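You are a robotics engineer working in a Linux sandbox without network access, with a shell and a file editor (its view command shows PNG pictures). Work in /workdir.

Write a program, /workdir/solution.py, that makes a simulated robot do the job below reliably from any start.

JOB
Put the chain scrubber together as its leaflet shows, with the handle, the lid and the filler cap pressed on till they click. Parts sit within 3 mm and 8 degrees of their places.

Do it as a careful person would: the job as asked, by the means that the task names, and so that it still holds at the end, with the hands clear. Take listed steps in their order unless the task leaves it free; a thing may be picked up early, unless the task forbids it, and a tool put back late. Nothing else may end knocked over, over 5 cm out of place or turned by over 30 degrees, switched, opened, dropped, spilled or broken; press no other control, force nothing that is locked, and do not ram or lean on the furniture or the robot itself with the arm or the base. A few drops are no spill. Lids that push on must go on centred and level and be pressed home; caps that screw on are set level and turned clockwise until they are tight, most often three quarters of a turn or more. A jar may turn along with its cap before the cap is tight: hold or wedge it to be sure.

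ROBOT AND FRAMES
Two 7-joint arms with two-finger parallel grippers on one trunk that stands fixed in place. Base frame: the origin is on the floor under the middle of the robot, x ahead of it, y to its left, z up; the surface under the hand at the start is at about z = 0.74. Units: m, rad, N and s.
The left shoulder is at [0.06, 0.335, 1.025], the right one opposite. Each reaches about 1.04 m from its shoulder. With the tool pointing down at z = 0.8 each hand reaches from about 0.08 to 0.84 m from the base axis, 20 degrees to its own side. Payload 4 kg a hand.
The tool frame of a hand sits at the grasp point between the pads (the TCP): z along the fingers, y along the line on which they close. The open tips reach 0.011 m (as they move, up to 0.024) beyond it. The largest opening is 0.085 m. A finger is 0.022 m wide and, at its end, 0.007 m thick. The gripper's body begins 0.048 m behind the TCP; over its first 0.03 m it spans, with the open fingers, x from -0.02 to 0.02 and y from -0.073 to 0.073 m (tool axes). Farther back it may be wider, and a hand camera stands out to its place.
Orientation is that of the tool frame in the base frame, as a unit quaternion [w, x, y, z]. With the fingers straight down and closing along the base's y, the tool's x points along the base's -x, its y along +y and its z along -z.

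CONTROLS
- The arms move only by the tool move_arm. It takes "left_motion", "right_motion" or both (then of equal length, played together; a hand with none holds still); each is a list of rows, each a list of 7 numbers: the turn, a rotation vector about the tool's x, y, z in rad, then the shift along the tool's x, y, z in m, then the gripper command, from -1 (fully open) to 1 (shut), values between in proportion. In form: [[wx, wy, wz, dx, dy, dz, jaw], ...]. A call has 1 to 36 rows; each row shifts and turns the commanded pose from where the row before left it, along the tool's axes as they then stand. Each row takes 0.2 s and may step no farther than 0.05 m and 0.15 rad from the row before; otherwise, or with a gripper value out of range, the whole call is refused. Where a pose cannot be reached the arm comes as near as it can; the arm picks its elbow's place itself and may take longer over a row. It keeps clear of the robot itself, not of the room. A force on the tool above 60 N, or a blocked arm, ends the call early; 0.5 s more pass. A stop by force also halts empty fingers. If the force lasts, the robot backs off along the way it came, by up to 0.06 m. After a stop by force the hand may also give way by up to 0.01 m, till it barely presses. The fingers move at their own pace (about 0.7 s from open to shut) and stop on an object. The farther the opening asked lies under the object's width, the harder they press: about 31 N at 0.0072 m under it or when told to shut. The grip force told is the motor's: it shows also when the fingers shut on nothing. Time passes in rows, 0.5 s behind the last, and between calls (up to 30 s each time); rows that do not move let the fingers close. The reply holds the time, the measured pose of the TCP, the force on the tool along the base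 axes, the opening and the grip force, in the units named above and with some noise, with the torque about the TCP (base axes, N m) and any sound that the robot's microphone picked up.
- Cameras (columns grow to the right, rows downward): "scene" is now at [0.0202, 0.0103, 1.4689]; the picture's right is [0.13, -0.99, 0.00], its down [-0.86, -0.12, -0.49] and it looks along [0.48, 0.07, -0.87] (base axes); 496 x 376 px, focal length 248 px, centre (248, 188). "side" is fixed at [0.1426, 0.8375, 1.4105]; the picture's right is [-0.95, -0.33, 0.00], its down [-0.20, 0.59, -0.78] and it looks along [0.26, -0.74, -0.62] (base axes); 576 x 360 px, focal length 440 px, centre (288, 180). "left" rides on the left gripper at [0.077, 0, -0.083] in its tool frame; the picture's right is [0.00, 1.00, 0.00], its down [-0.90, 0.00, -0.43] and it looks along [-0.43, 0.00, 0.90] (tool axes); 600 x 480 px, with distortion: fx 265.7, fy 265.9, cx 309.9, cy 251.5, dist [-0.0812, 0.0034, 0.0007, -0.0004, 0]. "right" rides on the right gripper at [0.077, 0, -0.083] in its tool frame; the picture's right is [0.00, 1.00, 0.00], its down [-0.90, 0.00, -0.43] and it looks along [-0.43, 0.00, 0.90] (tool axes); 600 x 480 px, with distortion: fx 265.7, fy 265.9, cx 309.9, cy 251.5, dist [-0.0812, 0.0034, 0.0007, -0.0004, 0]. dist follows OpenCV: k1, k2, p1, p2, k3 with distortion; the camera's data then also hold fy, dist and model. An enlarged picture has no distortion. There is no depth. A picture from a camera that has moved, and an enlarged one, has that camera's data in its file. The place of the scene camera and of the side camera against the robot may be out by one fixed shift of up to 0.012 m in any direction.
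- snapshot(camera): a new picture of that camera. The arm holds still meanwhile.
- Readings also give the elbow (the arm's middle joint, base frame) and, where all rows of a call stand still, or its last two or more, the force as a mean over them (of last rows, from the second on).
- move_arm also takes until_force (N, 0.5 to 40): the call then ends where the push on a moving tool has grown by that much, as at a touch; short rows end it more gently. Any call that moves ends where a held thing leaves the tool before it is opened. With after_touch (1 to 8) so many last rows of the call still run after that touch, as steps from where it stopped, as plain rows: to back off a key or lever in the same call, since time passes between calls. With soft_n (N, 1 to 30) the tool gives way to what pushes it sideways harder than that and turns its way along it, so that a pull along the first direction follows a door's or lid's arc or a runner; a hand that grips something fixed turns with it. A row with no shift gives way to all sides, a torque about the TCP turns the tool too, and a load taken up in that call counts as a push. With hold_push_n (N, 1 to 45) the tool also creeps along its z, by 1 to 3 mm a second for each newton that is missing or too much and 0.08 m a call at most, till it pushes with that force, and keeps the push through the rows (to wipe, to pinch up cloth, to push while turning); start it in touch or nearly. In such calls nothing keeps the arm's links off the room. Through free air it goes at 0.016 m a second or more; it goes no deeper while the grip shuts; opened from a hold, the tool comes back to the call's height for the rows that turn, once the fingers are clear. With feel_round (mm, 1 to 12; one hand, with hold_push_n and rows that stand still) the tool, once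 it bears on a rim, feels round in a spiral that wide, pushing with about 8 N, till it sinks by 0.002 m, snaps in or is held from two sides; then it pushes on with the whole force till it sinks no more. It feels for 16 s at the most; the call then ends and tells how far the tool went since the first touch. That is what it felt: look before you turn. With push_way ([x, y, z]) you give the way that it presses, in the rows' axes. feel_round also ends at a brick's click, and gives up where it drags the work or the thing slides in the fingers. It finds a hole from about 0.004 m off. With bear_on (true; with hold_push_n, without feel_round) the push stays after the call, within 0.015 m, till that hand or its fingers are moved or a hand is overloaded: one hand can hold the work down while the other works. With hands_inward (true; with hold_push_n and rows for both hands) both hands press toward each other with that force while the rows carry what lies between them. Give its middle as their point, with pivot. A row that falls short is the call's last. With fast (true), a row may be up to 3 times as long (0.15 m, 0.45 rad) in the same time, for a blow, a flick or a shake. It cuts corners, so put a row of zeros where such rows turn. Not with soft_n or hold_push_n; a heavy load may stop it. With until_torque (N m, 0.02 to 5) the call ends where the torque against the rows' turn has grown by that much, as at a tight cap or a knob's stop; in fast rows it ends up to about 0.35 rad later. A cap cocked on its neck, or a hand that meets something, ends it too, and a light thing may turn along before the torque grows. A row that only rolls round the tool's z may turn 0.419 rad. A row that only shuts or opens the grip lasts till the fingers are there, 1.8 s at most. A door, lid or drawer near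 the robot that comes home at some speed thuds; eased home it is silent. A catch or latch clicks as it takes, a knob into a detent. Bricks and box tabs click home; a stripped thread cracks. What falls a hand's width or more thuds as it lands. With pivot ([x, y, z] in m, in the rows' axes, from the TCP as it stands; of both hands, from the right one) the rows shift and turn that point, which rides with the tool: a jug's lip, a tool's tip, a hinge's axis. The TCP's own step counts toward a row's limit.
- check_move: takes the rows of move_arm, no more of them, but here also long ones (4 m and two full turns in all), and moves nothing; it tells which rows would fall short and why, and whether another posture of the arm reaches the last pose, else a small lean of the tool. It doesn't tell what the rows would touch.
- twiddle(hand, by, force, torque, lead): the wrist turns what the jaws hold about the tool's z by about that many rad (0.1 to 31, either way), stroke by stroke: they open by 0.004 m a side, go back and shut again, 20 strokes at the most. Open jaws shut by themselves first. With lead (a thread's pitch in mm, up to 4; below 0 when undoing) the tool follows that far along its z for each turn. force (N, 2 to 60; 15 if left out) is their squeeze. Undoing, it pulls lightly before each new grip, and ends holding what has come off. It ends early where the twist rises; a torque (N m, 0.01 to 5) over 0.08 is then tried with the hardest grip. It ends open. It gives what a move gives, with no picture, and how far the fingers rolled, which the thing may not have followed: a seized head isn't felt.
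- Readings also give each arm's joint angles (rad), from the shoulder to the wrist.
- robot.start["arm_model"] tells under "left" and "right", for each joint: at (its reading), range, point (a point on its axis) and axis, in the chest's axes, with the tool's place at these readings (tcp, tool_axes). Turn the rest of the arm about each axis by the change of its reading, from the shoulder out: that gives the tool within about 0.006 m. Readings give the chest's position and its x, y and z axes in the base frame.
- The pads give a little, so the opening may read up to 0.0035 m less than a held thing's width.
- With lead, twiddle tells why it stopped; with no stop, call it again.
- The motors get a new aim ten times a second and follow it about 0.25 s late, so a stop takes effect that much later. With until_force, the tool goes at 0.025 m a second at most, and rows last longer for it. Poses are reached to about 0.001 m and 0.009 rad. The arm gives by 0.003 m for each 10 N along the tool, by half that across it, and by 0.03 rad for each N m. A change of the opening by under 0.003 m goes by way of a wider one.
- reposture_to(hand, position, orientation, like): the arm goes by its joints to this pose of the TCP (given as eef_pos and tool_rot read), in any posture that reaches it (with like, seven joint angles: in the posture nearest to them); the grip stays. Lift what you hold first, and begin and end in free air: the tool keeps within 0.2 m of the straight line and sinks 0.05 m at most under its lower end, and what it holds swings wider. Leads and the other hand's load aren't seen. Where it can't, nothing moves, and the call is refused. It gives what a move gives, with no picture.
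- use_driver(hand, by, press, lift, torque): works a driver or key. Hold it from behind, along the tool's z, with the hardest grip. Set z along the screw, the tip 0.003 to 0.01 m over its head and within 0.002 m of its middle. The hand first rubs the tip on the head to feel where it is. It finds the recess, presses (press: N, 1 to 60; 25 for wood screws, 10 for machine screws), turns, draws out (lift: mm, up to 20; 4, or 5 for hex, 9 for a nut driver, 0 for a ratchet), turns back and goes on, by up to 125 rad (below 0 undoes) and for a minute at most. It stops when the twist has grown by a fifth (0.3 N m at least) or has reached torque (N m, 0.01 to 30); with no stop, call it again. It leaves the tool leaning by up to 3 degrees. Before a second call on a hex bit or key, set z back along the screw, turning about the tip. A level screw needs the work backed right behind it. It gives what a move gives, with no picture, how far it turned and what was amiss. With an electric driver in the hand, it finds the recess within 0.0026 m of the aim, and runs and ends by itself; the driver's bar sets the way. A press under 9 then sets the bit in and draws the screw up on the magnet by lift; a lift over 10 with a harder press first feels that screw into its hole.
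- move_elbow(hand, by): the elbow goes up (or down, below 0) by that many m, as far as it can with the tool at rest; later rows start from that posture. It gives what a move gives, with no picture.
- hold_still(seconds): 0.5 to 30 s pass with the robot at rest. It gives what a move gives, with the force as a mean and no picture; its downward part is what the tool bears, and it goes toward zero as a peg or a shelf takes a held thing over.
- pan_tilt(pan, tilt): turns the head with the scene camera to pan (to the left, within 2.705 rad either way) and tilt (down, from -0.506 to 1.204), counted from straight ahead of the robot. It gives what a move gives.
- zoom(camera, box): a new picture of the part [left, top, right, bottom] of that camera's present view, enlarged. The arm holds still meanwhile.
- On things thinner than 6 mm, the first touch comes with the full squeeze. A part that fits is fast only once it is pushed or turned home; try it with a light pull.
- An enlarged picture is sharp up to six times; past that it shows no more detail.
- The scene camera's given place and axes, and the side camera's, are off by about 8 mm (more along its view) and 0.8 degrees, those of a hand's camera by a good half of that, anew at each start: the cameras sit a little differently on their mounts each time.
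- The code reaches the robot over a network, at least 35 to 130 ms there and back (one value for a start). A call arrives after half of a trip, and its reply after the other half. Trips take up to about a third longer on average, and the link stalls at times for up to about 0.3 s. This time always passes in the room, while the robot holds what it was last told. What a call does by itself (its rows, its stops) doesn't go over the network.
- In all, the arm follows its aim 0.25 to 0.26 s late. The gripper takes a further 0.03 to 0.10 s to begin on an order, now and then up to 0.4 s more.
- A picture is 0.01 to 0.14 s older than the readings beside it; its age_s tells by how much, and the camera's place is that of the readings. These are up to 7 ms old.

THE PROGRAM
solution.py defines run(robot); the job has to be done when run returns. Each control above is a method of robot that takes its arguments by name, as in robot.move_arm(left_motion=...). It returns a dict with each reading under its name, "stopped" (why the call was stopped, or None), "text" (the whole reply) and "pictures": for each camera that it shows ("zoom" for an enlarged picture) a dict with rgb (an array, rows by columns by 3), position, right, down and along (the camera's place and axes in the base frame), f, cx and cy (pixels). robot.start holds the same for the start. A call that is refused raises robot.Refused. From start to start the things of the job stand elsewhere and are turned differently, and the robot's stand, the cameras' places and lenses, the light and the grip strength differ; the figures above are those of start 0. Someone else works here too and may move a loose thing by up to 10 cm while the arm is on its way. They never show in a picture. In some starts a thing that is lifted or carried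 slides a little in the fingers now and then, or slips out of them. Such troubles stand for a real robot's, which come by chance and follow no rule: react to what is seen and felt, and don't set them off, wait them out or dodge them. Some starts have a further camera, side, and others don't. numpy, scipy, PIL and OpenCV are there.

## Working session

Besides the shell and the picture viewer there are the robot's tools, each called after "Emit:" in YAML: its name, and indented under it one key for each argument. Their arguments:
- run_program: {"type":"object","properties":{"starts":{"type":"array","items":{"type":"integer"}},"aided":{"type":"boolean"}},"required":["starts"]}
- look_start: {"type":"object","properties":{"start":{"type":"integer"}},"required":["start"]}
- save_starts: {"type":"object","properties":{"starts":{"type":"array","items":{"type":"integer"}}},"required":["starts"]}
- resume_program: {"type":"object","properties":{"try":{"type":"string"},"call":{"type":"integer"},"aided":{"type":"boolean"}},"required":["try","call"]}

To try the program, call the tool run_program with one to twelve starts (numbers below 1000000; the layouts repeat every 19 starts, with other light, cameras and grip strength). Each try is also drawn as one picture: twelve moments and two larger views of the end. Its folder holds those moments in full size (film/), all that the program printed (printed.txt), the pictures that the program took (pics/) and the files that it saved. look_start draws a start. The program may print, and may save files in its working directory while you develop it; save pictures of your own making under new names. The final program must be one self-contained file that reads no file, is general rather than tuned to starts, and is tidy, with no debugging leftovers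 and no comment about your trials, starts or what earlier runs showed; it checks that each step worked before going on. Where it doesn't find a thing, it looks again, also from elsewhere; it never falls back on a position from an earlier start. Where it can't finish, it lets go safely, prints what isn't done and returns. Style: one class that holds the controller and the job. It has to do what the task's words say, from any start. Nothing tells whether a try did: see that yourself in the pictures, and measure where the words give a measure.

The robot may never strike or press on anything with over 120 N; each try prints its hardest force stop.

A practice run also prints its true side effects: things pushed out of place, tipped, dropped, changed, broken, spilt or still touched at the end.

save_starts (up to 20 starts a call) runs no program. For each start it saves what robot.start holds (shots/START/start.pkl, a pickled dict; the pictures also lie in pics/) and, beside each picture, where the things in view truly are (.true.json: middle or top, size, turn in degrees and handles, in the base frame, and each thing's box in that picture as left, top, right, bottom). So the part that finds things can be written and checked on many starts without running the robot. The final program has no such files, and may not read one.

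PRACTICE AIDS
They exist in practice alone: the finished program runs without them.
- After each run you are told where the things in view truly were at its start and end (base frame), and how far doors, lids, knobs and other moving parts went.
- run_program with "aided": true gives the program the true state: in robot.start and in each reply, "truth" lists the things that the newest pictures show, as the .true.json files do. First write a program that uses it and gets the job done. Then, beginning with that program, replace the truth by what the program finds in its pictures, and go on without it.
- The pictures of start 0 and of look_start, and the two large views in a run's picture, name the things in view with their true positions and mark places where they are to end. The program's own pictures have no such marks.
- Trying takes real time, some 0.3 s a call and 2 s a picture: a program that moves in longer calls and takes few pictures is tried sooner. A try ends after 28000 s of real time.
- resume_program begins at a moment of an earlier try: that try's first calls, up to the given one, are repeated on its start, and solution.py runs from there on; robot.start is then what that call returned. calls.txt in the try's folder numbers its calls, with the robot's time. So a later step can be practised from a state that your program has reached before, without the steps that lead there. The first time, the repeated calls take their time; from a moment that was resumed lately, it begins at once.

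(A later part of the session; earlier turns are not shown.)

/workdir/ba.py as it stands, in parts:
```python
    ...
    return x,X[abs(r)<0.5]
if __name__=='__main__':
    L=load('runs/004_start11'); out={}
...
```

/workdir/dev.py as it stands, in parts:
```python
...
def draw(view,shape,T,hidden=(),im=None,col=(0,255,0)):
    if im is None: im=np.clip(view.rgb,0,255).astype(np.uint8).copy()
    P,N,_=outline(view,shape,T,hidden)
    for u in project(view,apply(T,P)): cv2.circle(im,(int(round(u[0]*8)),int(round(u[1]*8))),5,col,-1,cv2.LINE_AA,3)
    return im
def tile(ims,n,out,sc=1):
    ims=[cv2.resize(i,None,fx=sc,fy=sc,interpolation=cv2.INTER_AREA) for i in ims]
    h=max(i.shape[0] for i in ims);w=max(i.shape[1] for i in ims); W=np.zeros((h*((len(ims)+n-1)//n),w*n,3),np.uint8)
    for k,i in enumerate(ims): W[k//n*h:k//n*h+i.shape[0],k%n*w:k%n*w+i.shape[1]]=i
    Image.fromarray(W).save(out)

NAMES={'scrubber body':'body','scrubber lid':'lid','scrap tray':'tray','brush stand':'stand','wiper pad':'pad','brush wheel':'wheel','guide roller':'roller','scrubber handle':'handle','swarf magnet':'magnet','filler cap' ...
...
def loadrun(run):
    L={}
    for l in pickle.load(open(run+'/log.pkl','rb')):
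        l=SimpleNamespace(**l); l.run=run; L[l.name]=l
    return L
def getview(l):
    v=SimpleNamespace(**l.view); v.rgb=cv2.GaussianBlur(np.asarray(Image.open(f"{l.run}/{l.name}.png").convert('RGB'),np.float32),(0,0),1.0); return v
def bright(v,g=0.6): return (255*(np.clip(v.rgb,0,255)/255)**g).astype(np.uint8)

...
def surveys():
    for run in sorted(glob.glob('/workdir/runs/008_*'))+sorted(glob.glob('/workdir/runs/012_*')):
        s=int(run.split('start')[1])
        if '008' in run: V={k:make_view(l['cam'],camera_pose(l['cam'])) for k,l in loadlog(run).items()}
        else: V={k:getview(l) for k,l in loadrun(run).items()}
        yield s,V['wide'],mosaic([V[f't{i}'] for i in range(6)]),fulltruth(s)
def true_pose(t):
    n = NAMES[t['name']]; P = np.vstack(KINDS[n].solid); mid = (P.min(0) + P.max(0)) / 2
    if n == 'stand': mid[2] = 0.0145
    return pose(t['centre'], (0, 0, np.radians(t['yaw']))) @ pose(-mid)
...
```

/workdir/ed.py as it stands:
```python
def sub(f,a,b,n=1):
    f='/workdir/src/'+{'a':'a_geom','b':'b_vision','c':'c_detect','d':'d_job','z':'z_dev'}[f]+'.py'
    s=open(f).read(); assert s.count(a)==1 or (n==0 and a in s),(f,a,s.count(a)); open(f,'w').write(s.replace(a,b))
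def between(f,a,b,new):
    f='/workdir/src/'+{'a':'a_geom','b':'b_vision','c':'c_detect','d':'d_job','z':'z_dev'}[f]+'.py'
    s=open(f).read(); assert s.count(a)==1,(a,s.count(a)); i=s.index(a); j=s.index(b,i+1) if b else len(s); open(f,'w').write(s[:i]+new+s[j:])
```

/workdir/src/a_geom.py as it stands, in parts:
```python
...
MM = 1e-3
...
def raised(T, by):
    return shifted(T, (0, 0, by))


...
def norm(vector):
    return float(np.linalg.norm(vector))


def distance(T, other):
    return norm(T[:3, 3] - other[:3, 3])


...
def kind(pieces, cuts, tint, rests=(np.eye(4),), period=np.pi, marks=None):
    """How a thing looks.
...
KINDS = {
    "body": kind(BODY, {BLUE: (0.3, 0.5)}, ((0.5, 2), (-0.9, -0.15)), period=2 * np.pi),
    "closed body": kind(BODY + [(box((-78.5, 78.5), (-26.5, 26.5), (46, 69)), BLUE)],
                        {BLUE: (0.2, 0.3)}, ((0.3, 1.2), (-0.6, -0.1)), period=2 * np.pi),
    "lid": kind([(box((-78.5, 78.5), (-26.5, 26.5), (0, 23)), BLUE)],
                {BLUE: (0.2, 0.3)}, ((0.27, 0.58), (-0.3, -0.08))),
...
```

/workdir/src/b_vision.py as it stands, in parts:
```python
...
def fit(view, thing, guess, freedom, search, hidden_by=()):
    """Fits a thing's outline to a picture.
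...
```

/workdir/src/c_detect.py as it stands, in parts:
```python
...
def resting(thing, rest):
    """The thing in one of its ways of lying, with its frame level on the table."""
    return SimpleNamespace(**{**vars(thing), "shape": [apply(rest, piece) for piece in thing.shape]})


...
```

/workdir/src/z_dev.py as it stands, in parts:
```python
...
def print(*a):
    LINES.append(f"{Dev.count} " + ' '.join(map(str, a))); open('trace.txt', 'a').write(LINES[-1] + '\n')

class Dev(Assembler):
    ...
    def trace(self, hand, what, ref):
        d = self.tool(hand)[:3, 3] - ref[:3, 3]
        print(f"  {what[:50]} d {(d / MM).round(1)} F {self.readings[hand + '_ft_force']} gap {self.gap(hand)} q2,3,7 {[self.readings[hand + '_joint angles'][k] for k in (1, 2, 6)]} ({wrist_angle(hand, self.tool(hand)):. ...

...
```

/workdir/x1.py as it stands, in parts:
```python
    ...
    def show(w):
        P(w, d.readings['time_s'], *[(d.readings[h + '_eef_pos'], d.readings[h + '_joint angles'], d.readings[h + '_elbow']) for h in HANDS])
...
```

Emit:
run_program:
  starts: [0,2,3,4,5,6,7,8]
  aided: true

```text
start 0: the program ran to its end; ended at 448 s after 317 calls; force stops 0; side effects: none; picture: runs/017_start0/film.png
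truly, at the start (base frame, m): scrubber body middle [0.356, 0.031, 0.766], turned 180.0 degrees; brush wheel middle [0.436, 0.358, 0.765], turned -94.0 degrees; brush wheel middle [0.431, 0.29, 0.765], turned -94.0 degrees; guide roller middle [0.427, 0.232, 0.765], turned -94.0 degrees; side brush middle [0.402, 0.467, 0.75], turned 173.0 degrees; side brush middle [0.445, 0.107, 0.75], turned -120.0 degrees; wiper pad middle [0.397, 0.175, 0.754], turned 22.0 degrees; swarf magnet middle [0.321, 0.39, 0.751], turned -164.0 degrees; scrubber handle middle [0.321, -0.236, 0.76], turned -143.0 degrees; scrubber lid middle [0.383, -0.108, 0.751], turned 27.0 degrees; filler cap middle [0.447, 0.151, 0.748], turned 0.0 degrees; scrap tray middle [0.383, 0.565, 0.754], turned -90.0 degrees; new gear middle [0.433, 0.655, 0.746], turned -90.0 degrees; leaflet middle [0.593, 0.77, 0.873], turned -90.0 degrees; leaflet middle [0.597, 0.118, 0.873], turned -89.0 degrees; brush stand middle [0.432, 0.298, 0.754], turned -94.0 degrees
truly, at the end (base frame, m): scrubber body middle [0.358, 0.031, 0.766], turned 180.0 degrees; brush wheel middle [0.324, 0.033, 0.771], turned 180.0 degrees; brush wheel middle [0.361, 0.033, 0.771], turned 179.0 degrees; guide roller middle [0.296, 0.033, 0.778], turned 180.0 degrees; side brush middle [0.393, 0.043, 0.776], turned 106.0 degrees; side brush middle [0.393, 0.023, 0.776], turned -129.0 degrees; wiper pad middle [0.419, 0.033, 0.776], turned 0.0 degrees; swarf magnet middle [0.358, 0.001, 0.755], turned -180.0 degrees; scrubber handle middle [0.358, 0.109, 0.773], turned -180.0 degrees; scrubber lid middle [0.359, 0.033, 0.799], turned 0.0 degrees; filler cap middle [0.359, 0.033, 0.813], turned -30.0 degrees; scrap tray middle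 [0.383, 0.565, 0.754], turned -90.0 degrees; new gear middle [0.433, 0.655, 0.746], turned -90.0 degrees; leaflet middle [0.593, 0.77, 0.873], turned -90.0 degrees; brush stand middle [0.432, 0.298, 0.754], turned -94.0 degrees
164 TROUBLE the roller is not where it was

start 2: the program ran to its end; ended at 413 s after 297 calls; force stops 0; side effects: none; picture: runs/017_start2/film.png
truly, at the start (base frame, m): scrubber body middle [0.415, 0.078, 0.766], turned -70.0 degrees; brush wheel middle [0.456, 0.351, 0.765], turned -93.0 degrees; brush wheel middle [0.453, 0.283, 0.765], turned -93.0 degrees; guide roller middle [0.45, 0.225, 0.765], turned -93.0 degrees; side brush middle [0.341, 0.296, 0.75], turned -125.0 degrees; side brush middle [0.362, -0.061, 0.75], turned 166.0 degrees; wiper pad middle [0.369, 0.228, 0.754], turned -115.0 degrees; swarf magnet middle [0.53, 0.299, 0.751], turned 96.0 degrees; scrubber handle middle [0.531, -0.277, 0.76], turned -150.0 degrees; scrubber lid middle [0.43, -0.14, 0.751], turned -83.0 degrees; filler cap middle [0.32, -0.164, 0.748], turned -38.0 degrees; leaflet middle [0.596, 0.036, 0.873], turned -89.0 degrees; brush stand middle [0.453, 0.292, 0.754], turned -93.0 degrees; scrap tray middle [0.383, 0.515, 0.754], turned -90.0 degrees; new gear middle [0.433, 0.605, 0.746], turned -90.0 degrees; leaflet middle [0.593, 0.72, 0.873], turned -90.0 degrees
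truly, at the end (base frame, m): scrubber body middle [0.407, 0.076, 0.766], turned -71.0 degrees; brush wheel middle [0.417, 0.042, 0.771], turned -70.0 degrees; brush wheel middle [0.404, 0.078, 0.771], turned -70.0 degrees; guide roller middle [0.426, 0.017, 0.778], turned -70.0 degrees; side brush middle [0.384, 0.105, 0.776], turned -161.0 degrees; side brush middle [0.403, 0.111, 0.776], turned -173.0 degrees; wiper pad middle [0.385, 0.132, 0.776], turned -72.0 degrees; swarf magnet middle [0.436, 0.086, 0.755], turned 110.0 degrees; scrubber handle middle [0.531, -0.277, 0.76], turned -150.0 degrees; scrubber lid middle [0.43, -0.14, 0.751], turned -83.0 degrees; filler cap middle [0.32, -0.164, 0.748], turned -38.0 degrees; new gear middle [0.433, 0.605, 0.746], turned -90.0 degrees; scrap tray middle [0.383, 0.515, 0.754], turned -90.0 degrees; leaflet middle [0.593, 0.72, 0.873], turned -90.0 degrees
199 TROUBLE the fingers met something on their way to the magnet
268 TROUBLE the magnet does not go in
287 TROUBLE the magnet is not where it was

start 3: the program ran to its end; ended at 449 s after 299 calls; force stops 0; side effects: none; picture: runs/017_start3/film.png
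truly, at the start (base frame, m): scrubber body middle [0.285, -0.088, 0.766], turned -34.0 degrees; brush wheel middle [0.37, 0.205, 0.765], turned -80.0 degrees; brush wheel middle [0.382, 0.138, 0.765], turned -80.0 degrees; guide roller middle [0.392, 0.081, 0.765], turned -80.0 degrees; side brush middle [0.23, 0.103, 0.75], turned -7.0 degrees; side brush middle [0.406, -0.042, 0.75], turned 111.0 degrees; wiper pad middle [0.316, 0.029, 0.754], turned 70.0 degrees; swarf magnet middle [0.45, 0.274, 0.751], turned -54.0 degrees; scrubber handle middle [0.3, -0.387, 0.76], turned -137.0 degrees; scrubber lid middle [0.39, -0.284, 0.751], turned 93.0 degrees; filler cap middle [0.402, -0.096, 0.748], turned 148.0 degrees; leaflet middle [0.542, -0.054, 0.873], turned -91.0 degrees; brush stand middle [0.38, 0.147, 0.754], turned -80.0 degrees; scrap tray middle [0.333, 0.415, 0.754], turned -90.0 degrees
truly, at the end (base frame, m): scrubber body middle [0.284, -0.089, 0.766], turned -34.0 degrees; brush wheel middle [0.311, -0.11, 0.771], turned -35.0 degrees; brush wheel middle [0.28, -0.089, 0.771], turned -34.0 degrees; guide roller middle [0.333, -0.125, 0.778], turned -34.0 degrees; side brush middle [0.259, -0.062, 0.776], turned -1.0 degrees; side brush middle [0.248, -0.079, 0.776], turned 138.0 degrees; wiper pad middle [0.232, -0.056, 0.776], turned 144.0 degrees; swarf magnet middle [0.325, -0.032, 0.745], turned -32.0 degrees; scrubber handle middle [0.239, -0.154, 0.773], turned -34.0 degrees; scrubber lid middle [0.282, -0.091, 0.798], turned 146.0 degrees; filler cap middle [0.282, -0.091, 0.812], turned 144.0 degrees; leaflet middle [0.543, 0.62, 0.873], turned -90.0 degrees; new gear middle [0.383, 0.505, 0.746], turned -90.0 degrees; scrap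 tray middle [0.333, 0.415, 0.754], turned -90.0 degrees

start 4: the program ran to its end; ended at 382 s after 279 calls; force stops 0; side effects: none; picture: runs/017_start4/film.png
truly, at the start (base frame, m): scrubber body middle [0.47, 0.11, 0.766], turned -94.0 degrees; brush wheel middle [0.446, 0.394, 0.765], turned -101.0 degrees; brush wheel middle [0.433, 0.327, 0.765], turned -101.0 degrees; guide roller middle [0.422, 0.27, 0.765], turned -101.0 degrees; side brush middle [0.389, 0.134, 0.75], turned 129.0 degrees; side brush middle [0.352, 0.462, 0.75], turned 82.0 degrees; wiper pad middle [0.348, 0.512, 0.754], turned -83.0 degrees; swarf magnet middle [0.333, 0.355, 0.751], turned 25.0 degrees; scrubber handle middle [0.399, -0.091, 0.76], turned -21.0 degrees; scrubber lid middle [0.478, -0.069, 0.751], turned -95.0 degrees; filler cap middle [0.385, 0.054, 0.748], turned -140.0 degrees; scrap tray middle [0.433, 0.565, 0.754], turned -90.0 degrees; new gear middle [0.483, 0.655, 0.746], turned -90.0 degrees; leaflet middle [0.644, 0.77, 0.873], turned -90.0 degrees; brush stand middle [0.435, 0.336, 0.754], turned -101.0 degrees; leaflet middle [0.639, 0.165, 0.873], turned -87.0 degrees
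truly, at the end (base frame, m): scrubber body middle [0.46, 0.111, 0.766], turned -94.0 degrees; brush wheel middle [0.456, 0.077, 0.771], turned -94.0 degrees; brush wheel middle [0.458, 0.114, 0.771], turned -94.0 degrees; guide roller middle [0.454, 0.05, 0.778], turned -94.0 degrees; side brush middle [0.47, 0.145, 0.776], turned 127.0 degrees; side brush middle [0.451, 0.146, 0.776], turned 53.0 degrees; wiper pad middle [0.463, 0.172, 0.776], turned -94.0 degrees; swarf magnet middle [0.49, 0.108, 0.755], turned -94.0 degrees; scrubber handle middle [0.399, -0.091, 0.76], turned -21.0 degrees; scrubber lid middle [0.478, -0.069, 0.751], turned -95.0 degrees; filler cap middle [0.385, 0.054, 0.748], turned -140.0 degrees; scrap tray middle [0.433, 0.565, 0.754], turned -90.0 degrees; new gear middle [0.483, 0.655, 0.746], turned -90.0 degrees; leaflet middle [0.644, 0.77, 0.873], turned -90.0 degrees; brush stand middle [0.434, 0.335, 0.754], turned -101.0 degrees
243 TROUBLE the magnet does not go in
257 TROUBLE the magnet is not where it was
269 TROUBLE the magnet is not where it was

start 5: the program ran to its end; ended at 464 s after 329 calls; force stops 0; side effects: none; picture: runs/017_start5/film.png
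truly, at the start (base frame, m): scrubber body middle [0.463, -0.047, 0.766], turned 120.0 degrees; brush wheel middle [0.475, 0.257, 0.765], turned -93.0 degrees; brush wheel middle [0.472, 0.189, 0.765], turned -93.0 degrees; guide roller middle [0.469, 0.131, 0.765], turned -93.0 degrees; side brush middle [0.424, 0.072, 0.75], turned -158.0 degrees; side brush middle [0.469, -0.194, 0.75], turned 9.0 degrees; wiper pad middle [0.542, 0.288, 0.754], turned -115.0 degrees; swarf magnet middle [0.623, 0.209, 0.751], turned -99.0 degrees; scrubber handle middle [0.44, -0.333, 0.76], turned -32.0 degrees; scrubber lid middle [0.537, -0.264, 0.751], turned -90.0 degrees; filler cap middle [0.442, -0.246, 0.748], turned -67.0 degrees; brush stand middle [0.472, 0.197, 0.754], turned -93.0 degrees; leaflet middle [0.685, -0.09, 0.873], turned -88.0 degrees; scrap tray middle [0.483, 0.415, 0.754], turned -90.0 degrees; new gear middle [0.533, 0.505, 0.746], turned -90.0 degrees
truly, at the end (base frame, m): scrubber body middle [0.461, -0.051, 0.766], turned 120.0 degrees; brush wheel middle [0.465, -0.052, 0.771], turned -60.0 degrees; brush wheel middle [0.447, -0.019, 0.771], turned -60.0 degrees; guide roller middle [0.433, 0.005, 0.783], turned -63.0 degrees; side brush middle [0.472, -0.085, 0.776], turned -165.0 degrees; side brush middle [0.489, -0.075, 0.776], turned 31.0 degrees; wiper pad middle [0.493, -0.101, 0.776], turned 120.0 degrees; swarf magnet middle [0.436, -0.065, 0.755], turned -61.0 degrees; scrubber handle middle [0.53, -0.012, 0.773], turned 120.0 degrees; scrubber lid middle [0.464, -0.049, 0.798], turned -60.0 degrees; filler cap middle [0.464, -0.049, 0.812], turned -37.0 degrees; new gear middle [0.533, 0.505, 0.746], turned -90.0 degrees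; scrap tray middle [0.483, 0.415, 0.754], turned -90.0 degrees; leaflet middle [0.693, 0.62, 0.873], turned -90.0 degrees
105 TROUBLE the brush is not under the hand

start 6: the program ran to its end; ended at 383 s after 286 calls; force stops 0; side effects: none; picture: runs/017_start6/film.png
truly, at the start (base frame, m): scrubber body middle [0.36, 0.131, 0.766], turned -92.0 degrees; brush wheel middle [0.37, 0.372, 0.765], turned -83.0 degrees; brush wheel middle [0.378, 0.304, 0.765], turned -83.0 degrees; guide roller middle [0.385, 0.247, 0.765], turned -83.0 degrees; side brush middle [0.443, 0.436, 0.75], turned 132.0 degrees; side brush middle [0.352, -0.015, 0.75], turned 118.0 degrees; wiper pad middle [0.295, 0.334, 0.754], turned -115.0 degrees; swarf magnet middle [0.303, 0.417, 0.751], turned -87.0 degrees; scrubber handle middle [0.258, -0.126, 0.76], turned 125.0 degrees; scrubber lid middle [0.416, -0.138, 0.751], turned -6.0 degrees; filler cap middle [0.31, 0.002, 0.748], turned 85.0 degrees; leaflet middle [0.544, 0.15, 0.873], turned -90.0 degrees; brush stand middle [0.377, 0.313, 0.754], turned -83.0 degrees; scrap tray middle [0.333, 0.615, 0.754], turned -90.0 degrees; new gear middle [0.383, 0.705, 0.746], turned -90.0 degrees; leaflet middle [0.543, 0.82, 0.873], turned -90.0 degrees
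truly, at the end (base frame, m): scrubber body middle [0.359, 0.133, 0.766], turned -92.0 degrees; brush wheel middle [0.355, 0.097, 0.771], turned -92.0 degrees; brush wheel middle [0.357, 0.136, 0.771], turned -93.0 degrees; guide roller middle [0.355, 0.071, 0.778], turned -91.0 degrees; side brush middle [0.347, 0.168, 0.776], turned 91.0 degrees; side brush middle [0.367, 0.167, 0.776], turned 139.0 degrees; wiper pad middle [0.359, 0.193, 0.776], turned -92.0 degrees; swarf magnet middle [0.389, 0.131, 0.755], turned -92.0 degrees; scrubber handle middle [0.28, 0.135, 0.773], turned -92.0 degrees; scrubber lid middle [0.356, 0.133, 0.798], turned 88.0 degrees; filler cap middle [0.356, 0.133, 0.812], turned 114.0 degrees; scrap tray middle [0.333, 0.615, 0.754], turned -90.0 degrees; new gear middle [0.383, 0.705, 0.746], turned -90.0 degrees; leaflet middle [0.543, 0.82, 0.873], turned -90.0 degrees; brush stand middle [0.378, 0.312, 0.754], turned -83.0 degrees

start 7: the program ran to its end; ended at 409 s after 295 calls; force stops 0; side effects: none; picture: runs/017_start7/film.png
truly, at the start (base frame, m): scrubber body middle [0.323, 0.015, 0.766], turned -160.0 degrees; brush wheel middle [0.315, 0.344, 0.765], turned -73.0 degrees; brush wheel middle [0.334, 0.279, 0.765], turned -73.0 degrees; guide roller middle [0.351, 0.223, 0.765], turned -73.0 degrees; side brush middle [0.286, 0.128, 0.75], turned 41.0 degrees; side brush middle [0.281, -0.133, 0.75], turned -154.0 degrees; wiper pad middle [0.411, 0.478, 0.754], turned 36.0 degrees; swarf magnet middle [0.449, 0.348, 0.751], turned 114.0 degrees; scrubber handle middle [0.419, -0.311, 0.76], turned -123.0 degrees; scrubber lid middle [0.311, -0.213, 0.751], turned -165.0 degrees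; filler cap middle [0.351, -0.106, 0.748], turned 103.0 degrees; leaflet middle [0.538, 0.008, 0.873], turned -88.0 degrees; brush stand middle [0.332, 0.287, 0.754], turned -73.0 degrees; scrap tray middle [0.333, 0.515, 0.754], turned -90.0 degrees; new gear middle [0.383, 0.605, 0.746], turned -90.0 degrees; leaflet middle [0.544, 0.72, 0.873], turned -90.0 degrees
truly, at the end (base frame, m): scrubber body middle [0.324, 0.015, 0.766], turned -160.0 degrees; brush wheel middle [0.326, 0.018, 0.771], turned -160.0 degrees; brush wheel middle [0.29, 0.006, 0.771], turned -161.0 degrees; guide roller middle [0.265, -0.003, 0.778], turned -160.0 degrees; side brush middle [0.353, 0.038, 0.776], turned 30.0 degrees; side brush middle [0.359, 0.02, 0.776], turned -133.0 degrees; wiper pad middle [0.38, 0.037, 0.776], turned 21.0 degrees; swarf magnet middle [0.334, -0.013, 0.755], turned 20.0 degrees; scrubber handle middle [0.297, 0.089, 0.773], turned -160.0 degrees; scrubber lid middle [0.323, 0.017, 0.798], turned -160.0 degrees; filler cap middle [0.323, 0.017, 0.812], turned 123.0 degrees; new gear middle [0.383, 0.605, 0.746], turned -90.0 degrees; leaflet middle [0.544, 0.72, 0.873], turned -90.0 degrees; scrap tray middle [0.333, 0.515, 0.754], turned -90.0 degrees

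start 8: the program ran to its end; ended at 240 s after 176 calls; force stops 0; side effects: none; picture: runs/017_start8/film.png
truly, at the start (base frame, m): scrubber body middle [0.303, 0.125, 0.766], turned 170.0 degrees; brush wheel middle [0.396, 0.412, 0.765], turned -92.0 degrees; brush wheel middle [0.394, 0.344, 0.765], turned -92.0 degrees; guide roller middle [0.392, 0.286, 0.765], turned -92.0 degrees; side brush middle [0.308, 0.516, 0.75], turned -94.0 degrees; side brush middle [0.247, 0.375, 0.75], turned -43.0 degrees; wiper pad middle [0.316, 0.225, 0.754], turned -94.0 degrees; swarf magnet middle [0.372, 0.207, 0.751], turned -89.0 degrees; scrubber handle middle [0.43, -0.155, 0.76], turned 60.0 degrees; scrubber lid middle [0.313, -0.023, 0.751], turned -61.0 degrees; filler cap middle [0.348, -0.187, 0.748], turned 44.0 degrees; leaflet middle [0.538, 0.175, 0.873], turned -90.0 degrees; brush stand middle [0.394, 0.353, 0.754], turned -92.0 degrees; scrap tray middle [0.333, 0.615, 0.754], turned -90.0 degrees; leaflet middle [0.543, 0.82, 0.873], turned -90.0 degrees; new gear middle [0.383, 0.705, 0.746], turned -90.0 degrees
truly, at the end (base frame, m): scrubber body middle [0.303, 0.126, 0.766], turned 171.0 degrees; brush wheel middle [0.396, 0.412, 0.765], turned -92.0 degrees; brush wheel middle [0.306, 0.128, 0.771], turned 170.0 degrees; guide roller middle [0.392, 0.286, 0.765], turned -92.0 degrees; side brush middle [0.336, 0.112, 0.776], turned -155.0 degrees; side brush middle [0.339, 0.132, 0.776], turned -78.0 degrees; wiper pad middle [0.363, 0.118, 0.776], turned 171.0 degrees; swarf magnet middle [0.372, 0.207, 0.751], turned -89.0 degrees; scrubber handle middle [0.43, -0.155, 0.76], turned 60.0 degrees; scrubber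 lid middle [0.313, -0.023, 0.751], turned -61.0 degrees; filler cap middle [0.348, -0.187, 0.748], turned 44.0 degrees; scrap tray middle [0.333, 0.615, 0.754], turned -90.0 degrees; new gear middle [0.383, 0.705, 0.746], turned -90.0 degrees; leaflet middle [0.543, 0.82, 0.873], turned -90.0 degrees; brush stand middle [0.394, 0.353, 0.754], turned -92.0 degrees
142 TROUBLE the wheel is not where it was
154 TROUBLE the wheel is not where it was
166 TROUBLE the wheel is not where it was
```

```bash
cd /workdir && ls runs | tail -9 && cat > show.sh <<'EOF'
# show.sh run pattern : trace lines from 'plan <pattern>' to the next other plan
awk -v p="plan $2" '/ plan /{on=index($0,p)>0} on' runs/$1/trace.txt | cut -c1-150
EOF
sh show.sh 017_start2 magnet; echo; sh show.sh 017_start3 magnet
```

```text
016_start3
017_start0
017_start2
017_start3
017_start4
017_start5
017_start6
017_start7
017_start8
193 plan magnet 120.87 left 0.0 [0.529 0.299]
195 sight magnet q0.52 d[0.6 0.7 0. ] [ 0.16 -0.05] | [-0.1  0.2  0. ] -0.3 tilt 0
197 measure magnet q0.74 d[-0.3  0.1  0. ] | [-0.4  0.4  0. ] 0.2 tilt 0
199 TROUBLE the fingers met something on their way to the magnet
209 stock body 0.94 | [-0.3  0.3  0. ] -0.4 tilt 0; magnet 0.89 | [-0.8 -0.5 -0. ] -0.3 tilt 0; handle 0.89 | [-1.1 -0.7  0.2] -0.4 tilt 0; lid 0.90 |
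209 plan magnet 21.63 left 0.23 [0.529 0.299]
211 sight magnet q0.58 d[0.6 0.8 0. ] [ 0.16 -0.05] | [-0.2  0.3  0. ] -0.3 tilt 0
213 measure magnet q0.73 d[-0.   0.1  0. ] | [-0.2  0.4  0. ] 0.4 tilt 0
218   gripped d [-0.7 -0.4  0. ] F [-0.6, 0.0, 0.2] gap 0.0243 q2,3,7 [0.656, -0.063, -0.518] (-0.22) t 305.2
220 held magnet q0.95 d[-0.4 -0.1 -1. ] | [-0.9 -0.5 -0.6] 0.3 tilt 0
222 measure body q0.99 d[-0.1 -0.1  0. ] | [-0.4  0.2  0. ] -0.4 tilt 0
223 held magnet q0.54 d[ 0.2  0.3 -0.8] | [-0.7  0.5 -2.2] 0.4 tilt 0
227   lowered d [ 0.5 -0.1 10.2] F [-0.2, -0.4, 0.7] gap 0.0243 q2,3,7 [0.634, 0.026, -1.398] (-1.05) t 317.2
230 measure body q0.99 d[-1.6 -0.3  0. ] | [-0.  -0.2  0. ] 0.4 tilt 0
231 held magnet q0.18 d[-0.1  0.   0.4] | [-0.8 -0.2 -1.1] 0.5 tilt 0
235   lowered d [ 0.4  0.  10.1] F [0.1, -0.1, 0.0] gap 0.0243 q2,3,7 [0.632, 0.038, -1.389] (-1.05) t 327.8
238 measure body q0.99 d[-1.1 -0.7  0. ] | [-0.1  0.2  0. ] 0.4 tilt 0
239 held magnet q0.12 d[-0.1  0.   0.3] | [-0.4  0.4 -1.7] 0.5 tilt 0
243   lowered d [-1.   0.2 10.1] F [0.0, 0.2, 0.7] gap 0.0243 q2,3,7 [0.632, 0.051, -1.382] (-1.06) t 338.3
246 measure body q0.99 d[-2.3 -0.5  0. ] | [-0.4 -0.3  0. ] 0.4 tilt 0
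247 held magnet q0.12 d[-0.   0.   0.3] | [-0.8  0.1 -1.9] 0.5 tilt 0
251   lowered d [ 0.4 -0.3 10.2] F [-0.6, 0.1, 0.0] gap 0.0243 q2,3,7 [0.63, 0.063, -1.372] (-1.06) t 348.7
254 measure body q0.99 d[-1.  -0.4  0. ] | [-0.4  0.3  0. ] 0.4 tilt 0
255 held magnet q0.49 d[0.1 0.  0.2] | [-0.8  0.2 -1.6] 0.5 tilt 0
259   lowered d [ 0.4 -0.6 10.4] F [-0.2, 0.6, 1.0] gap 0.0243 q2,3,7 [0.63, 0.073, -1.361] (-1.06) t 359.3
262 measure body q0.99 d[-0.5 -0.2  0. ] | [0.  0.1 0. ] 0.4 tilt 0
263 held magnet q0.11 d[-0.  -0.   0.2] | [-0.4 -0.5 -1.7] 0.5 tilt 0
267   lowered d [ 0.3  0.7 10.4] F [-0.2, 0.0, 0.5] gap 0.0243 q2,3,7 [0.628, 0.084, -1.354] (-1.06) t 369.6
268 TROUBLE the magnet does not go in
271 REPOSTURE left [-0.229, 0.305, 0.773, 1.592, -0.222, 1.335, 0.246]
279 stock body 0.94 | [2.  0.1 0. ] 0.4 tilt 0; magnet 0.40 | [ 74.3 428.6  -4. ] -29.7 tilt 0; handle 0.89 | [-1.1 -0.6  0.2] -0.4 tilt 0; lid 0.90 |
279 plan magnet 139.16 left 0.0 [0.51  0.515]
281 sight magnet q0.38 d[53.3 46.7  0. ] [ 0.16 -0.05] | [127.6 475.4  -4. ] -20.0 tilt 0
281 plan magnet 263.77 left 0.0 [0.564 0.561]
283 sight magnet q0.37 d[114.3  20.5   0. ] [ 0.18 -0.06] | [241.9 495.9  -4. ] -18.1 tilt 0
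283 plan magnet 372.29 left -0.23 [0.678 0.582]
285 sight magnet q0.36 d[-33.6  44.2   0. ] [ 0.04 -0.02] | [208.4 540.1  -4. ] -15.0 tilt 0
285 plan magnet 409.24 left 0.0 [0.644 0.626]
287 sight magnet | [208.4 540.1  -4. ] -15.0 tilt 0
287 TROUBLE the magnet is not where it was
297 stock body 0.94 | [2.  0.1 0. ] 0.4 tilt 0; handle 0.89 | [-1.1 -0.6  0.2] -0.4 tilt 0; lid 0.90 | [-0.5 -0.5  0.5] 0.2 tilt 0; cap 0.73 | [-1.2 -

186 plan magnet 0.37 left 0.0 [0.449 0.273]
188 sight magnet q0.51 d[0.2 1.4 0. ] [ 0.18 -0.06] | [-0.3  0.1  0. ] -0.1 tilt 0
190 measure magnet q0.74 d[ 0.1 -0.4  0. ] | [-0.2 -0.3  0. ] 0.1 tilt 0
195   gripped d [-0.6 -0.   0.9] F [0.2, -0.3, 0.0] gap 0.0241 q2,3,7 [0.632, 0.073, -0.674] (-0.77) t 289.0
197 held magnet q0.95 d[-0.1 -0.1  0. ] | [-0.2  0.3 -0.4] -0.1 tilt 0
199 measure body q0.95 d[ 0.3 -0.1  0. ] | [-0.6 -0.8  0. ] 0.6 tilt 0
200 held magnet q0.92 d[  0.1   0.1 -11.3] | [ -0.1  -0.1 -11.4] 0.3 tilt 0
204   lowered d [-0.1 -0.7  0.6] F [0.7, 0.2, 0.9] gap 0.0241 q2,3,7 [0.682, 0.075, -1.929] (-2.01) t 302.8
208 measure body q0.93 d[0.1 0.  0. ] | [-0.5 -0.8  0. ] 0.7 tilt 0
209 seated magnet q0.41 d[ 0.6 -0.2 -0.5] | [-23.4 -31.    9.5] -1.4 tilt 90
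```

```bash
cd /workdir && cat > sv.py <<'EOF'
# sv.py ncols scale run:name ... : draws guess (red) and fit (green)
exec(open('/workdir/dev.py').read())
ims=[]; cache={}
for a in sys.argv[3:]:
    r,ns=a.split(':'); L=cache.setdefault(r,loadrun('/workdir/runs/'+r.replace('s','_start')))
    for n in ns.split(','):
        l=[l for k,l in L.items() if k.startswith(n.zfill(3))][0]; v=getview(l); im=bright(v,0.7)
        if l.kind!='stock':
            draw(v,KINDS[l.kind].shape,l.guess,l.hidden,im,(255,0,0)); draw(v,KINDS[l.kind].shape,l.T,l.hidden,im)
        cv2.putText(im,r+' '+l.name,(5,20),0,0.6,(255,0,255),2); ims.append(im)
tile(ims,int(sys.argv[1]),'/workdir/v/a.png',float(sys.argv[2]))
EOF
python3 sv.py 4 0.6 017s3:197,200,209 017s2:223,231 017s8:142 017s0:164 017s3:190; sh show.sh 017_start4 magnet | head -14;  sh show.sh 017_start5 roller; sh show.sh 017_start8 wheel | tail -12; sh show.sh 017_start0 roller | head -6
```

```text
184 plan magnet 8.62 left 0.23 [0.332 0.355]
186 sight magnet q0.82 d[ 0.8 -0.6  0. ] [ 0.17 -0.06] | [-0.2 -0.1  0. ] 0.3 tilt 0
188 measure magnet q0.92 d[-0.1 -0.2  0. ] | [-0.3 -0.3  0. ] 0.6 tilt 0
193   gripped d [-0.4 -0.6 -0.3] F [-0.1, -1.1, 1.0] gap 0.0239 q2,3,7 [0.56, 0.281, -2.215] (-2.16) t 274.3
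195 held magnet q1.00 d[ 0.  -0.   0.1] | [-0.2  0.4 -0.6] 0.4 tilt 0
197 measure body q0.98 d[ 0.3 -0.   0. ] | [-0.7 -0.1  0. ] -0.1 tilt 0
198 held magnet q0.28 d[-0.3  0.2 -1.6] | [-0.3 -0.1 -1.4] 0.0 tilt 0
202   lowered d [ 0.4 -0.1 12.6] F [-0.1, 0.2, 0.2] gap 0.0239 q2,3,7 [0.663, -0.155, -0.894] (-0.47) t 287.9
205 measure body q0.98 d[-0.7 -0.1  0. ] | [-0.4 -0.2  0. ] 0.2 tilt 0
206 held magnet q0.25 d[ 0.4  0.1 -1.4] | [ 0.3  0.2 -0.5] 0.0 tilt 0
210   lowered d [-0.2 -1.1 13.5] F [0.1, 0.3, -0.4] gap 0.0239 q2,3,7 [0.66, -0.141, -0.881] (-0.47) t 298.0
213 measure body q0.98 d[-1.1  0.2  0. ] | [-0.4 -0.   0. ] 0.1 tilt 0
214 held magnet q0.30 d[ 0.2  0.1 -0.8] | [0.2 0.2 0.6] 0.0 tilt 0
218   lowered d [-0.2  0.7 12. ] F [-0.2, 0.4, 0.4] gap 0.0239 q2,3,7 [0.66, -0.127, -0.867] (-0.47) t 308.3
193 plan roller 0.26 left 0.0 [0.469 0.131]
195 sight roller q0.58 d[ 1.2 -0.4  0. ] [ 0.15 -0.05] | [ 0.8 -0.2  0. ] -0.7 tilt 90
197 measure roller q0.72 d[-0.1  0.2  0. ] | [0.7 0.  0. ] -0.7 tilt 90
202   gripped d [ 0.6  0.4 -0.3] F [0.3, -0.2, 0.4] gap 0.016 q2,3,7 [0.693, -0.023, -0.41] (-0.40) t 286.8
204 held roller q0.23 d[ 0.  -0.1  0.1] | [ 0.5 -0.6  0. ] -0.4 tilt 90
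206 measure body q0.93 d[-0.2  0.   0. ] | [-0.3 -0.2  0. ] -0.3 tilt 0
207 held roller q0.41 d[-0.  -0.   0.1] | [ 0.5 -0.3  0.3] -0.5 tilt 90
211   lowered d [-0.6 -0.9 18.8] F [0.2, 0.0, 0.1] gap 0.016 q2,3,7 [0.696, 0.101, -1.145] (-1.23) t 297.3
215 measure body q0.95 d[0.2 0.2 0. ] | [-0.1  0.1  0. ] -0.3 tilt 0
216 seated roller q0.69 d[-0.2  0.   4.9] | [ 0.1 -0.3 -0.1] 1.7 tilt 75
140 plan wheel 0.2 left 0.0 [0.396 0.413]
142 sight wheel | [-0.3  0.7 -0. ] -2.1 tilt 90
142 TROUBLE the wheel is not where it was
152 stock body 0.89 | [-0.2 -0.5  0. ] -0.3 tilt 0; wheel 0.59 | [-0.3  0.6  0. ] -2.4 tilt 90; roller 0.58 | [-0.6  0.7  0. ] -0.8 tilt 90; magnet 0.
152 plan wheel 0.9 left 0.0 [0.396 0.413]
154 sight wheel | [-0.3  0.6  0. ] -2.4 tilt 90
154 TROUBLE the wheel is not where it was
164 stock body 0.89 | [-0.2 -0.5  0. ] -0.3 tilt 0; wheel 0.59 | [-0.3  0.6 -0. ] -2.7 tilt 90; roller 0.58 | [-0.6  0.7  0. ] -0.8 tilt 90; magnet 0.
164 plan wheel 0.9 left 0.0 [0.396 0.413]
166 sight wheel | [-0.3  0.6 -0. ] -2.7 tilt 90
166 TROUBLE the wheel is not where it was
176 stock body 0.89 | [-0.2 -0.5  0. ] -0.3 tilt 0; wheel 0.60 | [-0.3  0.6  0. ] -2.8 tilt 90; roller 0.58 | [-0.6  0.7  0. ] -0.8 tilt 90; magnet 0.
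162 plan roller 0.45 left 0.0 [0.426 0.761]
164 sight roller | [ -2.2 529.3   0. ] -78.1 tilt 90
164 TROUBLE the roller is not where it was
174 stock body 0.73 | [-0.1 -0.2  0. ] -0.0 tilt 0; roller 0.62 | [-0.4  1.   0. ] 0.3 tilt 90; magnet 0.83 | [0.6 2.4 0. ] 0.0 tilt 0; handle 0.91 | 
174 plan roller 0.98 left 0.0 [0.428 0.233]
176 sight roller q0.61 d[ 0.4 -1.2  0. ] [ 0.14 -0.05] | [-0.  -0.2  0. ] 0.5 tilt 90
```

View /workdir/v/a.png

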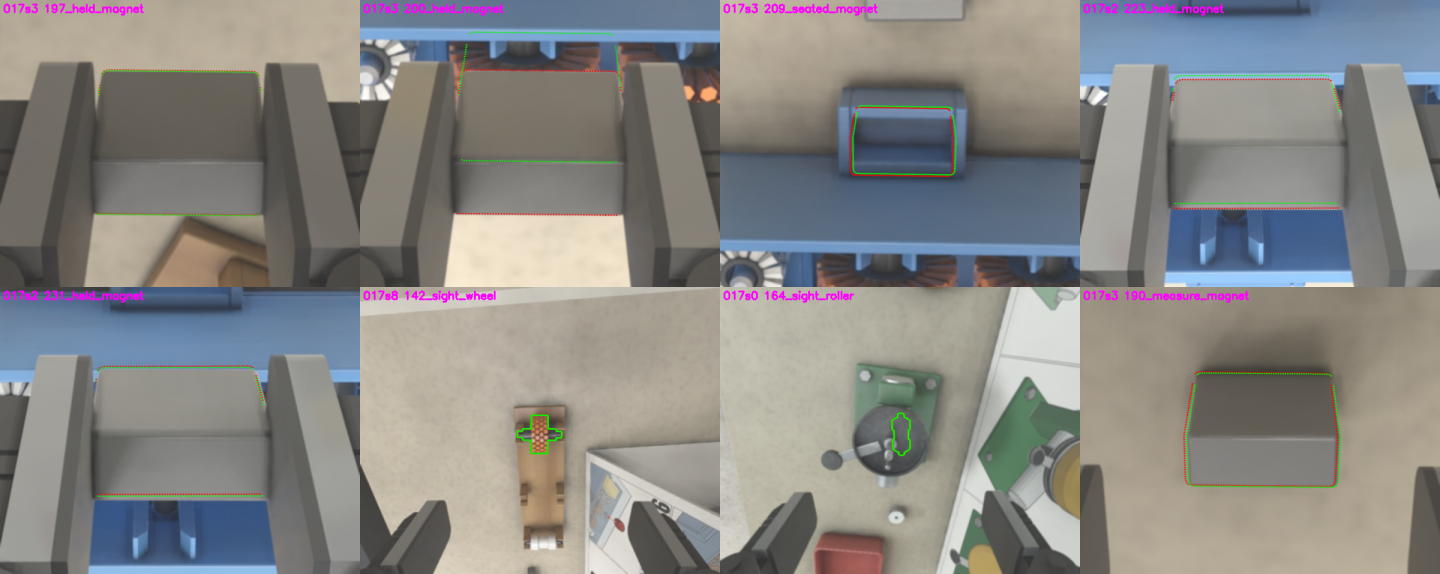

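```bash
cd /workdir
cat > t6.py <<'EOF'
exec(open('/workdir/dev.py').read())
from collections import defaultdict
def logs(what,pat='01[57]_*'):
    for run in sorted(glob.glob('/workdir/runs/'+pat)):
        for k,l in loadrun(run).items():
            if f'_{what}' in k: l.id=run.split('/')[-1].replace('_start','s')+':'+k[:3]; yield l
def truth_of(l,T=None):
    T=l.guess if T is None else T
    ts=[t for t in l.truth if NAMES.get(t['name'])==l.kind.split()[-1]]
    return min(ts,key=lambda t:norm(true_pose(t)[:3,3]-T[:3,3])) if ts else None
if __name__=='__main__' and sys.argv[0].endswith('t6.py'):
    R=defaultdict(list)
    for l in logs('held'):
        t=truth_of(l)
        if not t: continue
        v=getview(l); Tt=true_pose(t); row=[(Tt[2,3]-l.guess[2,3])/MM]
        for mode in (0,1):
            m=resting(KINDS[l.kind],l.in_hand)
            if mode: m.keys=m.keys*0
            fs=[fit(v,m,raised(v.carrier,-s),(0.0003,0.001,0.002,0,0,0),0.0015,v.covers) for s in (0,0.003,0.006)]
            f=max(fs,key=lambda i:i.quality-10*distance(i.T,v.carrier)); T=f.T@l.in_hand
            row+=[f.quality,(T[2,3]-Tt[2,3])/MM]
        R[l.kind].append(row)
        if abs(row[0])>2.2: print('slide',l.id,l.kind,np.round(row,2))
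    for k,r in R.items():
        r=np.array(r); print(k,len(r),*[f"| q {r[:,a].min():.2f}/{np.median(r[:,a]):.2f} err {r[:,a+1].min():.1f}..{r[:,a+1].max():.1f}" for a in (1,3)])
EOF
python3 t6.py; for k in pad brush wheel roller magnet handle lid cap; do echo $k $(cat runs/01[57]_*/trace.txt | grep "seated $k" | sed -E 's/.*q([0-9.]+) d\[ *[-0-9.]+ +[-0-9.]+ +([-0-9.]+) *\].*/\1:\2/'); done; grep -h -E "pushed|FORCE|REPOS" runs/017_*/trace.txt | cut -c1-90 | head -40
```

```text
slide 017s0:255 handle [ 2.26  0.88 -2.09  0.91 -2.15]
slide 017s2:247 magnet [ 2.27  0.12 -1.95  1.   -2.  ]
pad 23 | q 0.99/1.00 err -0.7..0.6 | q 0.99/1.00 err -0.8..0.6
brush 42 | q 0.69/0.84 err -1.4..0.8 | q 0.83/0.88 err -1.4..1.0
wheel 39 | q 0.61/0.81 err -0.8..1.0 | q 0.68/0.87 err -0.7..0.9
roller 18 | q 0.23/0.40 err -0.6..0.8 | q 0.96/0.99 err -0.5..0.6
magnet 28 | q 0.11/0.78 err -2.2..0.7 | q 0.97/1.00 err -2.0..1.0
handle 13 | q 0.49/0.88 err -2.5..0.3 | q 0.89/0.91 err -2.2..0.6
lid 14 | q 0.48/0.83 err -1.7..-0.2 | q 0.78/0.97 err -1.4..-0.1
cap 12 | q 0.66/0.79 err -0.4..0.8 | q 0.93/1.00 err -0.4..0.9
pad 1.00:-0.4 1.00:-0.5 1.00:-1.8 1.00:-0. 1.00:-0.2 1.00:-0.5 1.00:-0.3 0.99:0.7 1.00:-0.5 1.00:-1.2 1.00:-0.4
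brush 0.83:0.7 0.82:0.9 0.86:0.9 1.00:2.7 1.00:3.8 0.87:0.7 0.99:3.1 0.93:1.8 0.92:1.5 0.79:0.4 0.98:2.2 0.86:0.8 0.82:0.3 1.00:3.6 0.84:0.6 0.77:0.8 0.74:0.1 0.93:1.4 0.77:0.4 0.73:0.3
wheel 0.70:0.1 0.64:-0.3 0.69:-0.4 0.70:-0. 0.70:-0.6 0.71:-1.9 0.69:-0.9 0.69:-0.5 0.67:-0.7 0.72:0.1 0.62:0.3 0.68:-1.2 0.72:-0.5 0.71:-1.3 0.70:-0.7 0.72:-1.2 0.70:-0.1 0.68:-0.2 0.77:-1.4
roller 0.87:-0.4 0.77:-0.3 0.88:-0.3 0.81:-0.4 0.89:-0.1 0.87:-0.8 0.69:4.9 0.88:-1.1 0.86:-0.3
magnet 0.37:-0.3 0.35:-0.6 0.41:-0.5 0.40:0.1 0.35:0.9 0.45:-0.2
handle 0.88:-1.4 0.90:-2.6 0.73:-1.2 0.87:-3.9 0.76:-1.4 0.87:-0.9
lid 0.81:-1.4 0.87:-0.4 0.88:-1.1 0.93:-1. 0.96:-1.1 0.69:-1.3
cap 0.80:0.6 0.76:2. 0.87:1.4 0.75:0.9 0.73:0.6 0.81:1.5
6 REPOSTURE right [-0.147, 0.335, 0.904, 1.597, -0.269, 1.34, 0.305]
26 REPOSTURE left [-0.079, 0.37, 1.031, 1.58, -0.321, 1.377, 0.353]
39 REPOSTURE right [-0.328, 0.284, 0.63, 1.6, -0.175, 1.314, 0.195]
260   pushed 1 d [ 1.  -0.3 -1.6] F [-1.7, -0.1, 0.7] gap 0.02 q2,3,7 [0.782, -0.393, 0.32
284   pushed 0 d [0.6 0.8 0.2] F [-0.8, 0.5, 1.2] gap 0.0524 q2,3,7 [0.667, -0.054, -0.922
285   pushed 0 d [0.5 0.3 0.1] F [-1.0, -1.2, 4.4] gap 0.0524 q2,3,7 [0.665, -0.054, -0.92
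310   pushed 1 d [ 0.5 -1.   1.4] F [-0.9, 0.4, 0.9] gap 0.0181 q2,3,7 [0.571, -0.312, -1.
5 REPOSTURE left [-0.223, 0.3, 0.773, 1.592, -0.218, 1.335, 0.241]
26 REPOSTURE left [-0.297, 0.29, 0.672, 1.59, -0.187, 1.328, 0.208]
39 REPOSTURE right [-0.15, 0.337, 0.895, 1.59, -0.265, 1.346, 0.291]
271 REPOSTURE left [-0.229, 0.305, 0.773, 1.592, -0.222, 1.335, 0.246]
25 REPOSTURE left [-0.059, 0.368, 1.045, 1.599, -0.328, 1.365, 0.367]
38 REPOSTURE right [-1.614, 0.66, -1.456, 1.538, 0.656, 1.527, -0.625]
140 REPOSTURE right [-1.48, 0.435, -1.019, 1.539, 0.374, 1.379, -0.353]
211 REPOSTURE left [-0.223, 0.312, 0.775, 1.59, -0.222, 1.332, 0.241]
234   pushed 1 d [-0.9 -0.1 -0.6] F [-0.4, -0.4, 0.7] gap 0.0201 q2,3,7 [0.487, -0.476, -0
266   pushed 1 d [-0.3 -0.1 -0.4] F [-1.3, -1.7, 0.2] gap 0.0528 q2,3,7 [0.632, -0.862, 0.
291   pushed 0 d [-0.2 -0.4 -2.7] F [-0.8, 0.5, 1.0] gap 0.0177 q2,3,7 [0.789, -0.768, 1.0
292   pushed 0 d [-0.2 -0.3 -2.8] F [0.6, 1.5, 2.7] gap 0.0177 q2,3,7 [0.787, -0.764, 1.03
6 REPOSTURE right [-0.169, 0.326, 0.866, 1.59, -0.253, 1.344, 0.283]
26 REPOSTURE left [-0.229, 0.311, 0.77, 1.585, -0.222, 1.339, 0.237]
25 REPOSTURE left [-0.323, 0.29, 0.641, 1.576, -0.178, 1.333, 0.206]
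38 REPOSTURE right [-1.506, 0.459, -1.068, 1.539, 0.408, 1.388, -0.38]
241 REPOSTURE left [-0.337, 0.286, 0.618, 1.599, -0.173, 1.309, 0.192]
264   pushed 1 d [ 1.6  1.2 -5.2] F [0.0, -0.8, 0.1] gap 0.0198 q2,3,7 [0.794, -0.059, -0.
296   pushed 1 d [ 0.6  0.7 -1. ] F [-1.2, 0.7, -0.8] gap 0.0527 q2,3,7 [0.702, 0.279, -1.
320   pushed 0 d [ 0.3  0.2 -0.7] F [-0.1, 0.0, 1.0] gap 0.018 q2,3,7 [0.674, 0.291, -1.46
321   pushed 1 d [ 0.4  0.2 -0.8] F [-0.3, -0.5, 2.3] gap 0.018 q2,3,7 [0.675, 0.293, -1.4
329 REPOSTURE right [-0.321, 0.286, 0.639, 1.597, -0.183, 1.316, 0.197]
6 REPOSTURE right [-0.096, 0.354, 0.979, 1.59, -0.295, 1.356, 0.325]
26 REPOSTURE left [-0.136, 0.33, 0.902, 1.597, -0.262, 1.344, 0.288]
39 REPOSTURE right [-0.342, 0.279, 0.611, 1.588, -0.166, 1.323, 0.188]
231   pushed 1 d [-0.2 -0.4  0.3] F [-0.3, 0.0, 1.5] gap 0.02 q2,3,7 [0.49, -0.209, -0.869
255   pushed 1 d [ 0.2 -0.5 -0.3] F [0.3, -0.2, -2.4] gap 0.0526 q2,3,7 [0.489, 0.115, -2.
279   pushed 1 d [-0.6 -0.2  0.3] F [-0.9, 0.8, 0.4] gap 0.0177 q2,3,7 [0.489, -0.442, 0.1
5 REPOSTURE left [-0.262, 0.302, 0.724, 1.587, -0.202, 1.333, 0.225]
26 REPOSTURE left [-0.162, 0.333, 0.878, 1.587, -0.26, 1.349, 0.29]
39 REPOSTURE right [-0.079, 0.361, 1.016, 1.602, -0.318, 1.354, 0.347]
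240   pushed 1 d [ 0.4  0.5 -0.9] F [0.0, -1.1, 0.1] gap 0.02 q2,3,7 [0.67, -0.091, -2.285
264   pushed 1 d [ 0.6  0.2 -2. ] F [-0.1, -1.4, -0.2] gap 0.0526 q2,3,7 [0.681, -0.52, -1
```

```bash
cd /workdir && ls runs/017_start6/*seated* | sed -E 's/.*\/([0-9]+)_.*/\1/' | tr '\n' ',' | sed 's/,$//' > v/l.txt; python3 sv.py 4 0.6 017s6:$(cat v/l.txt) 017s5:216,207
```

```text
(no output)
```

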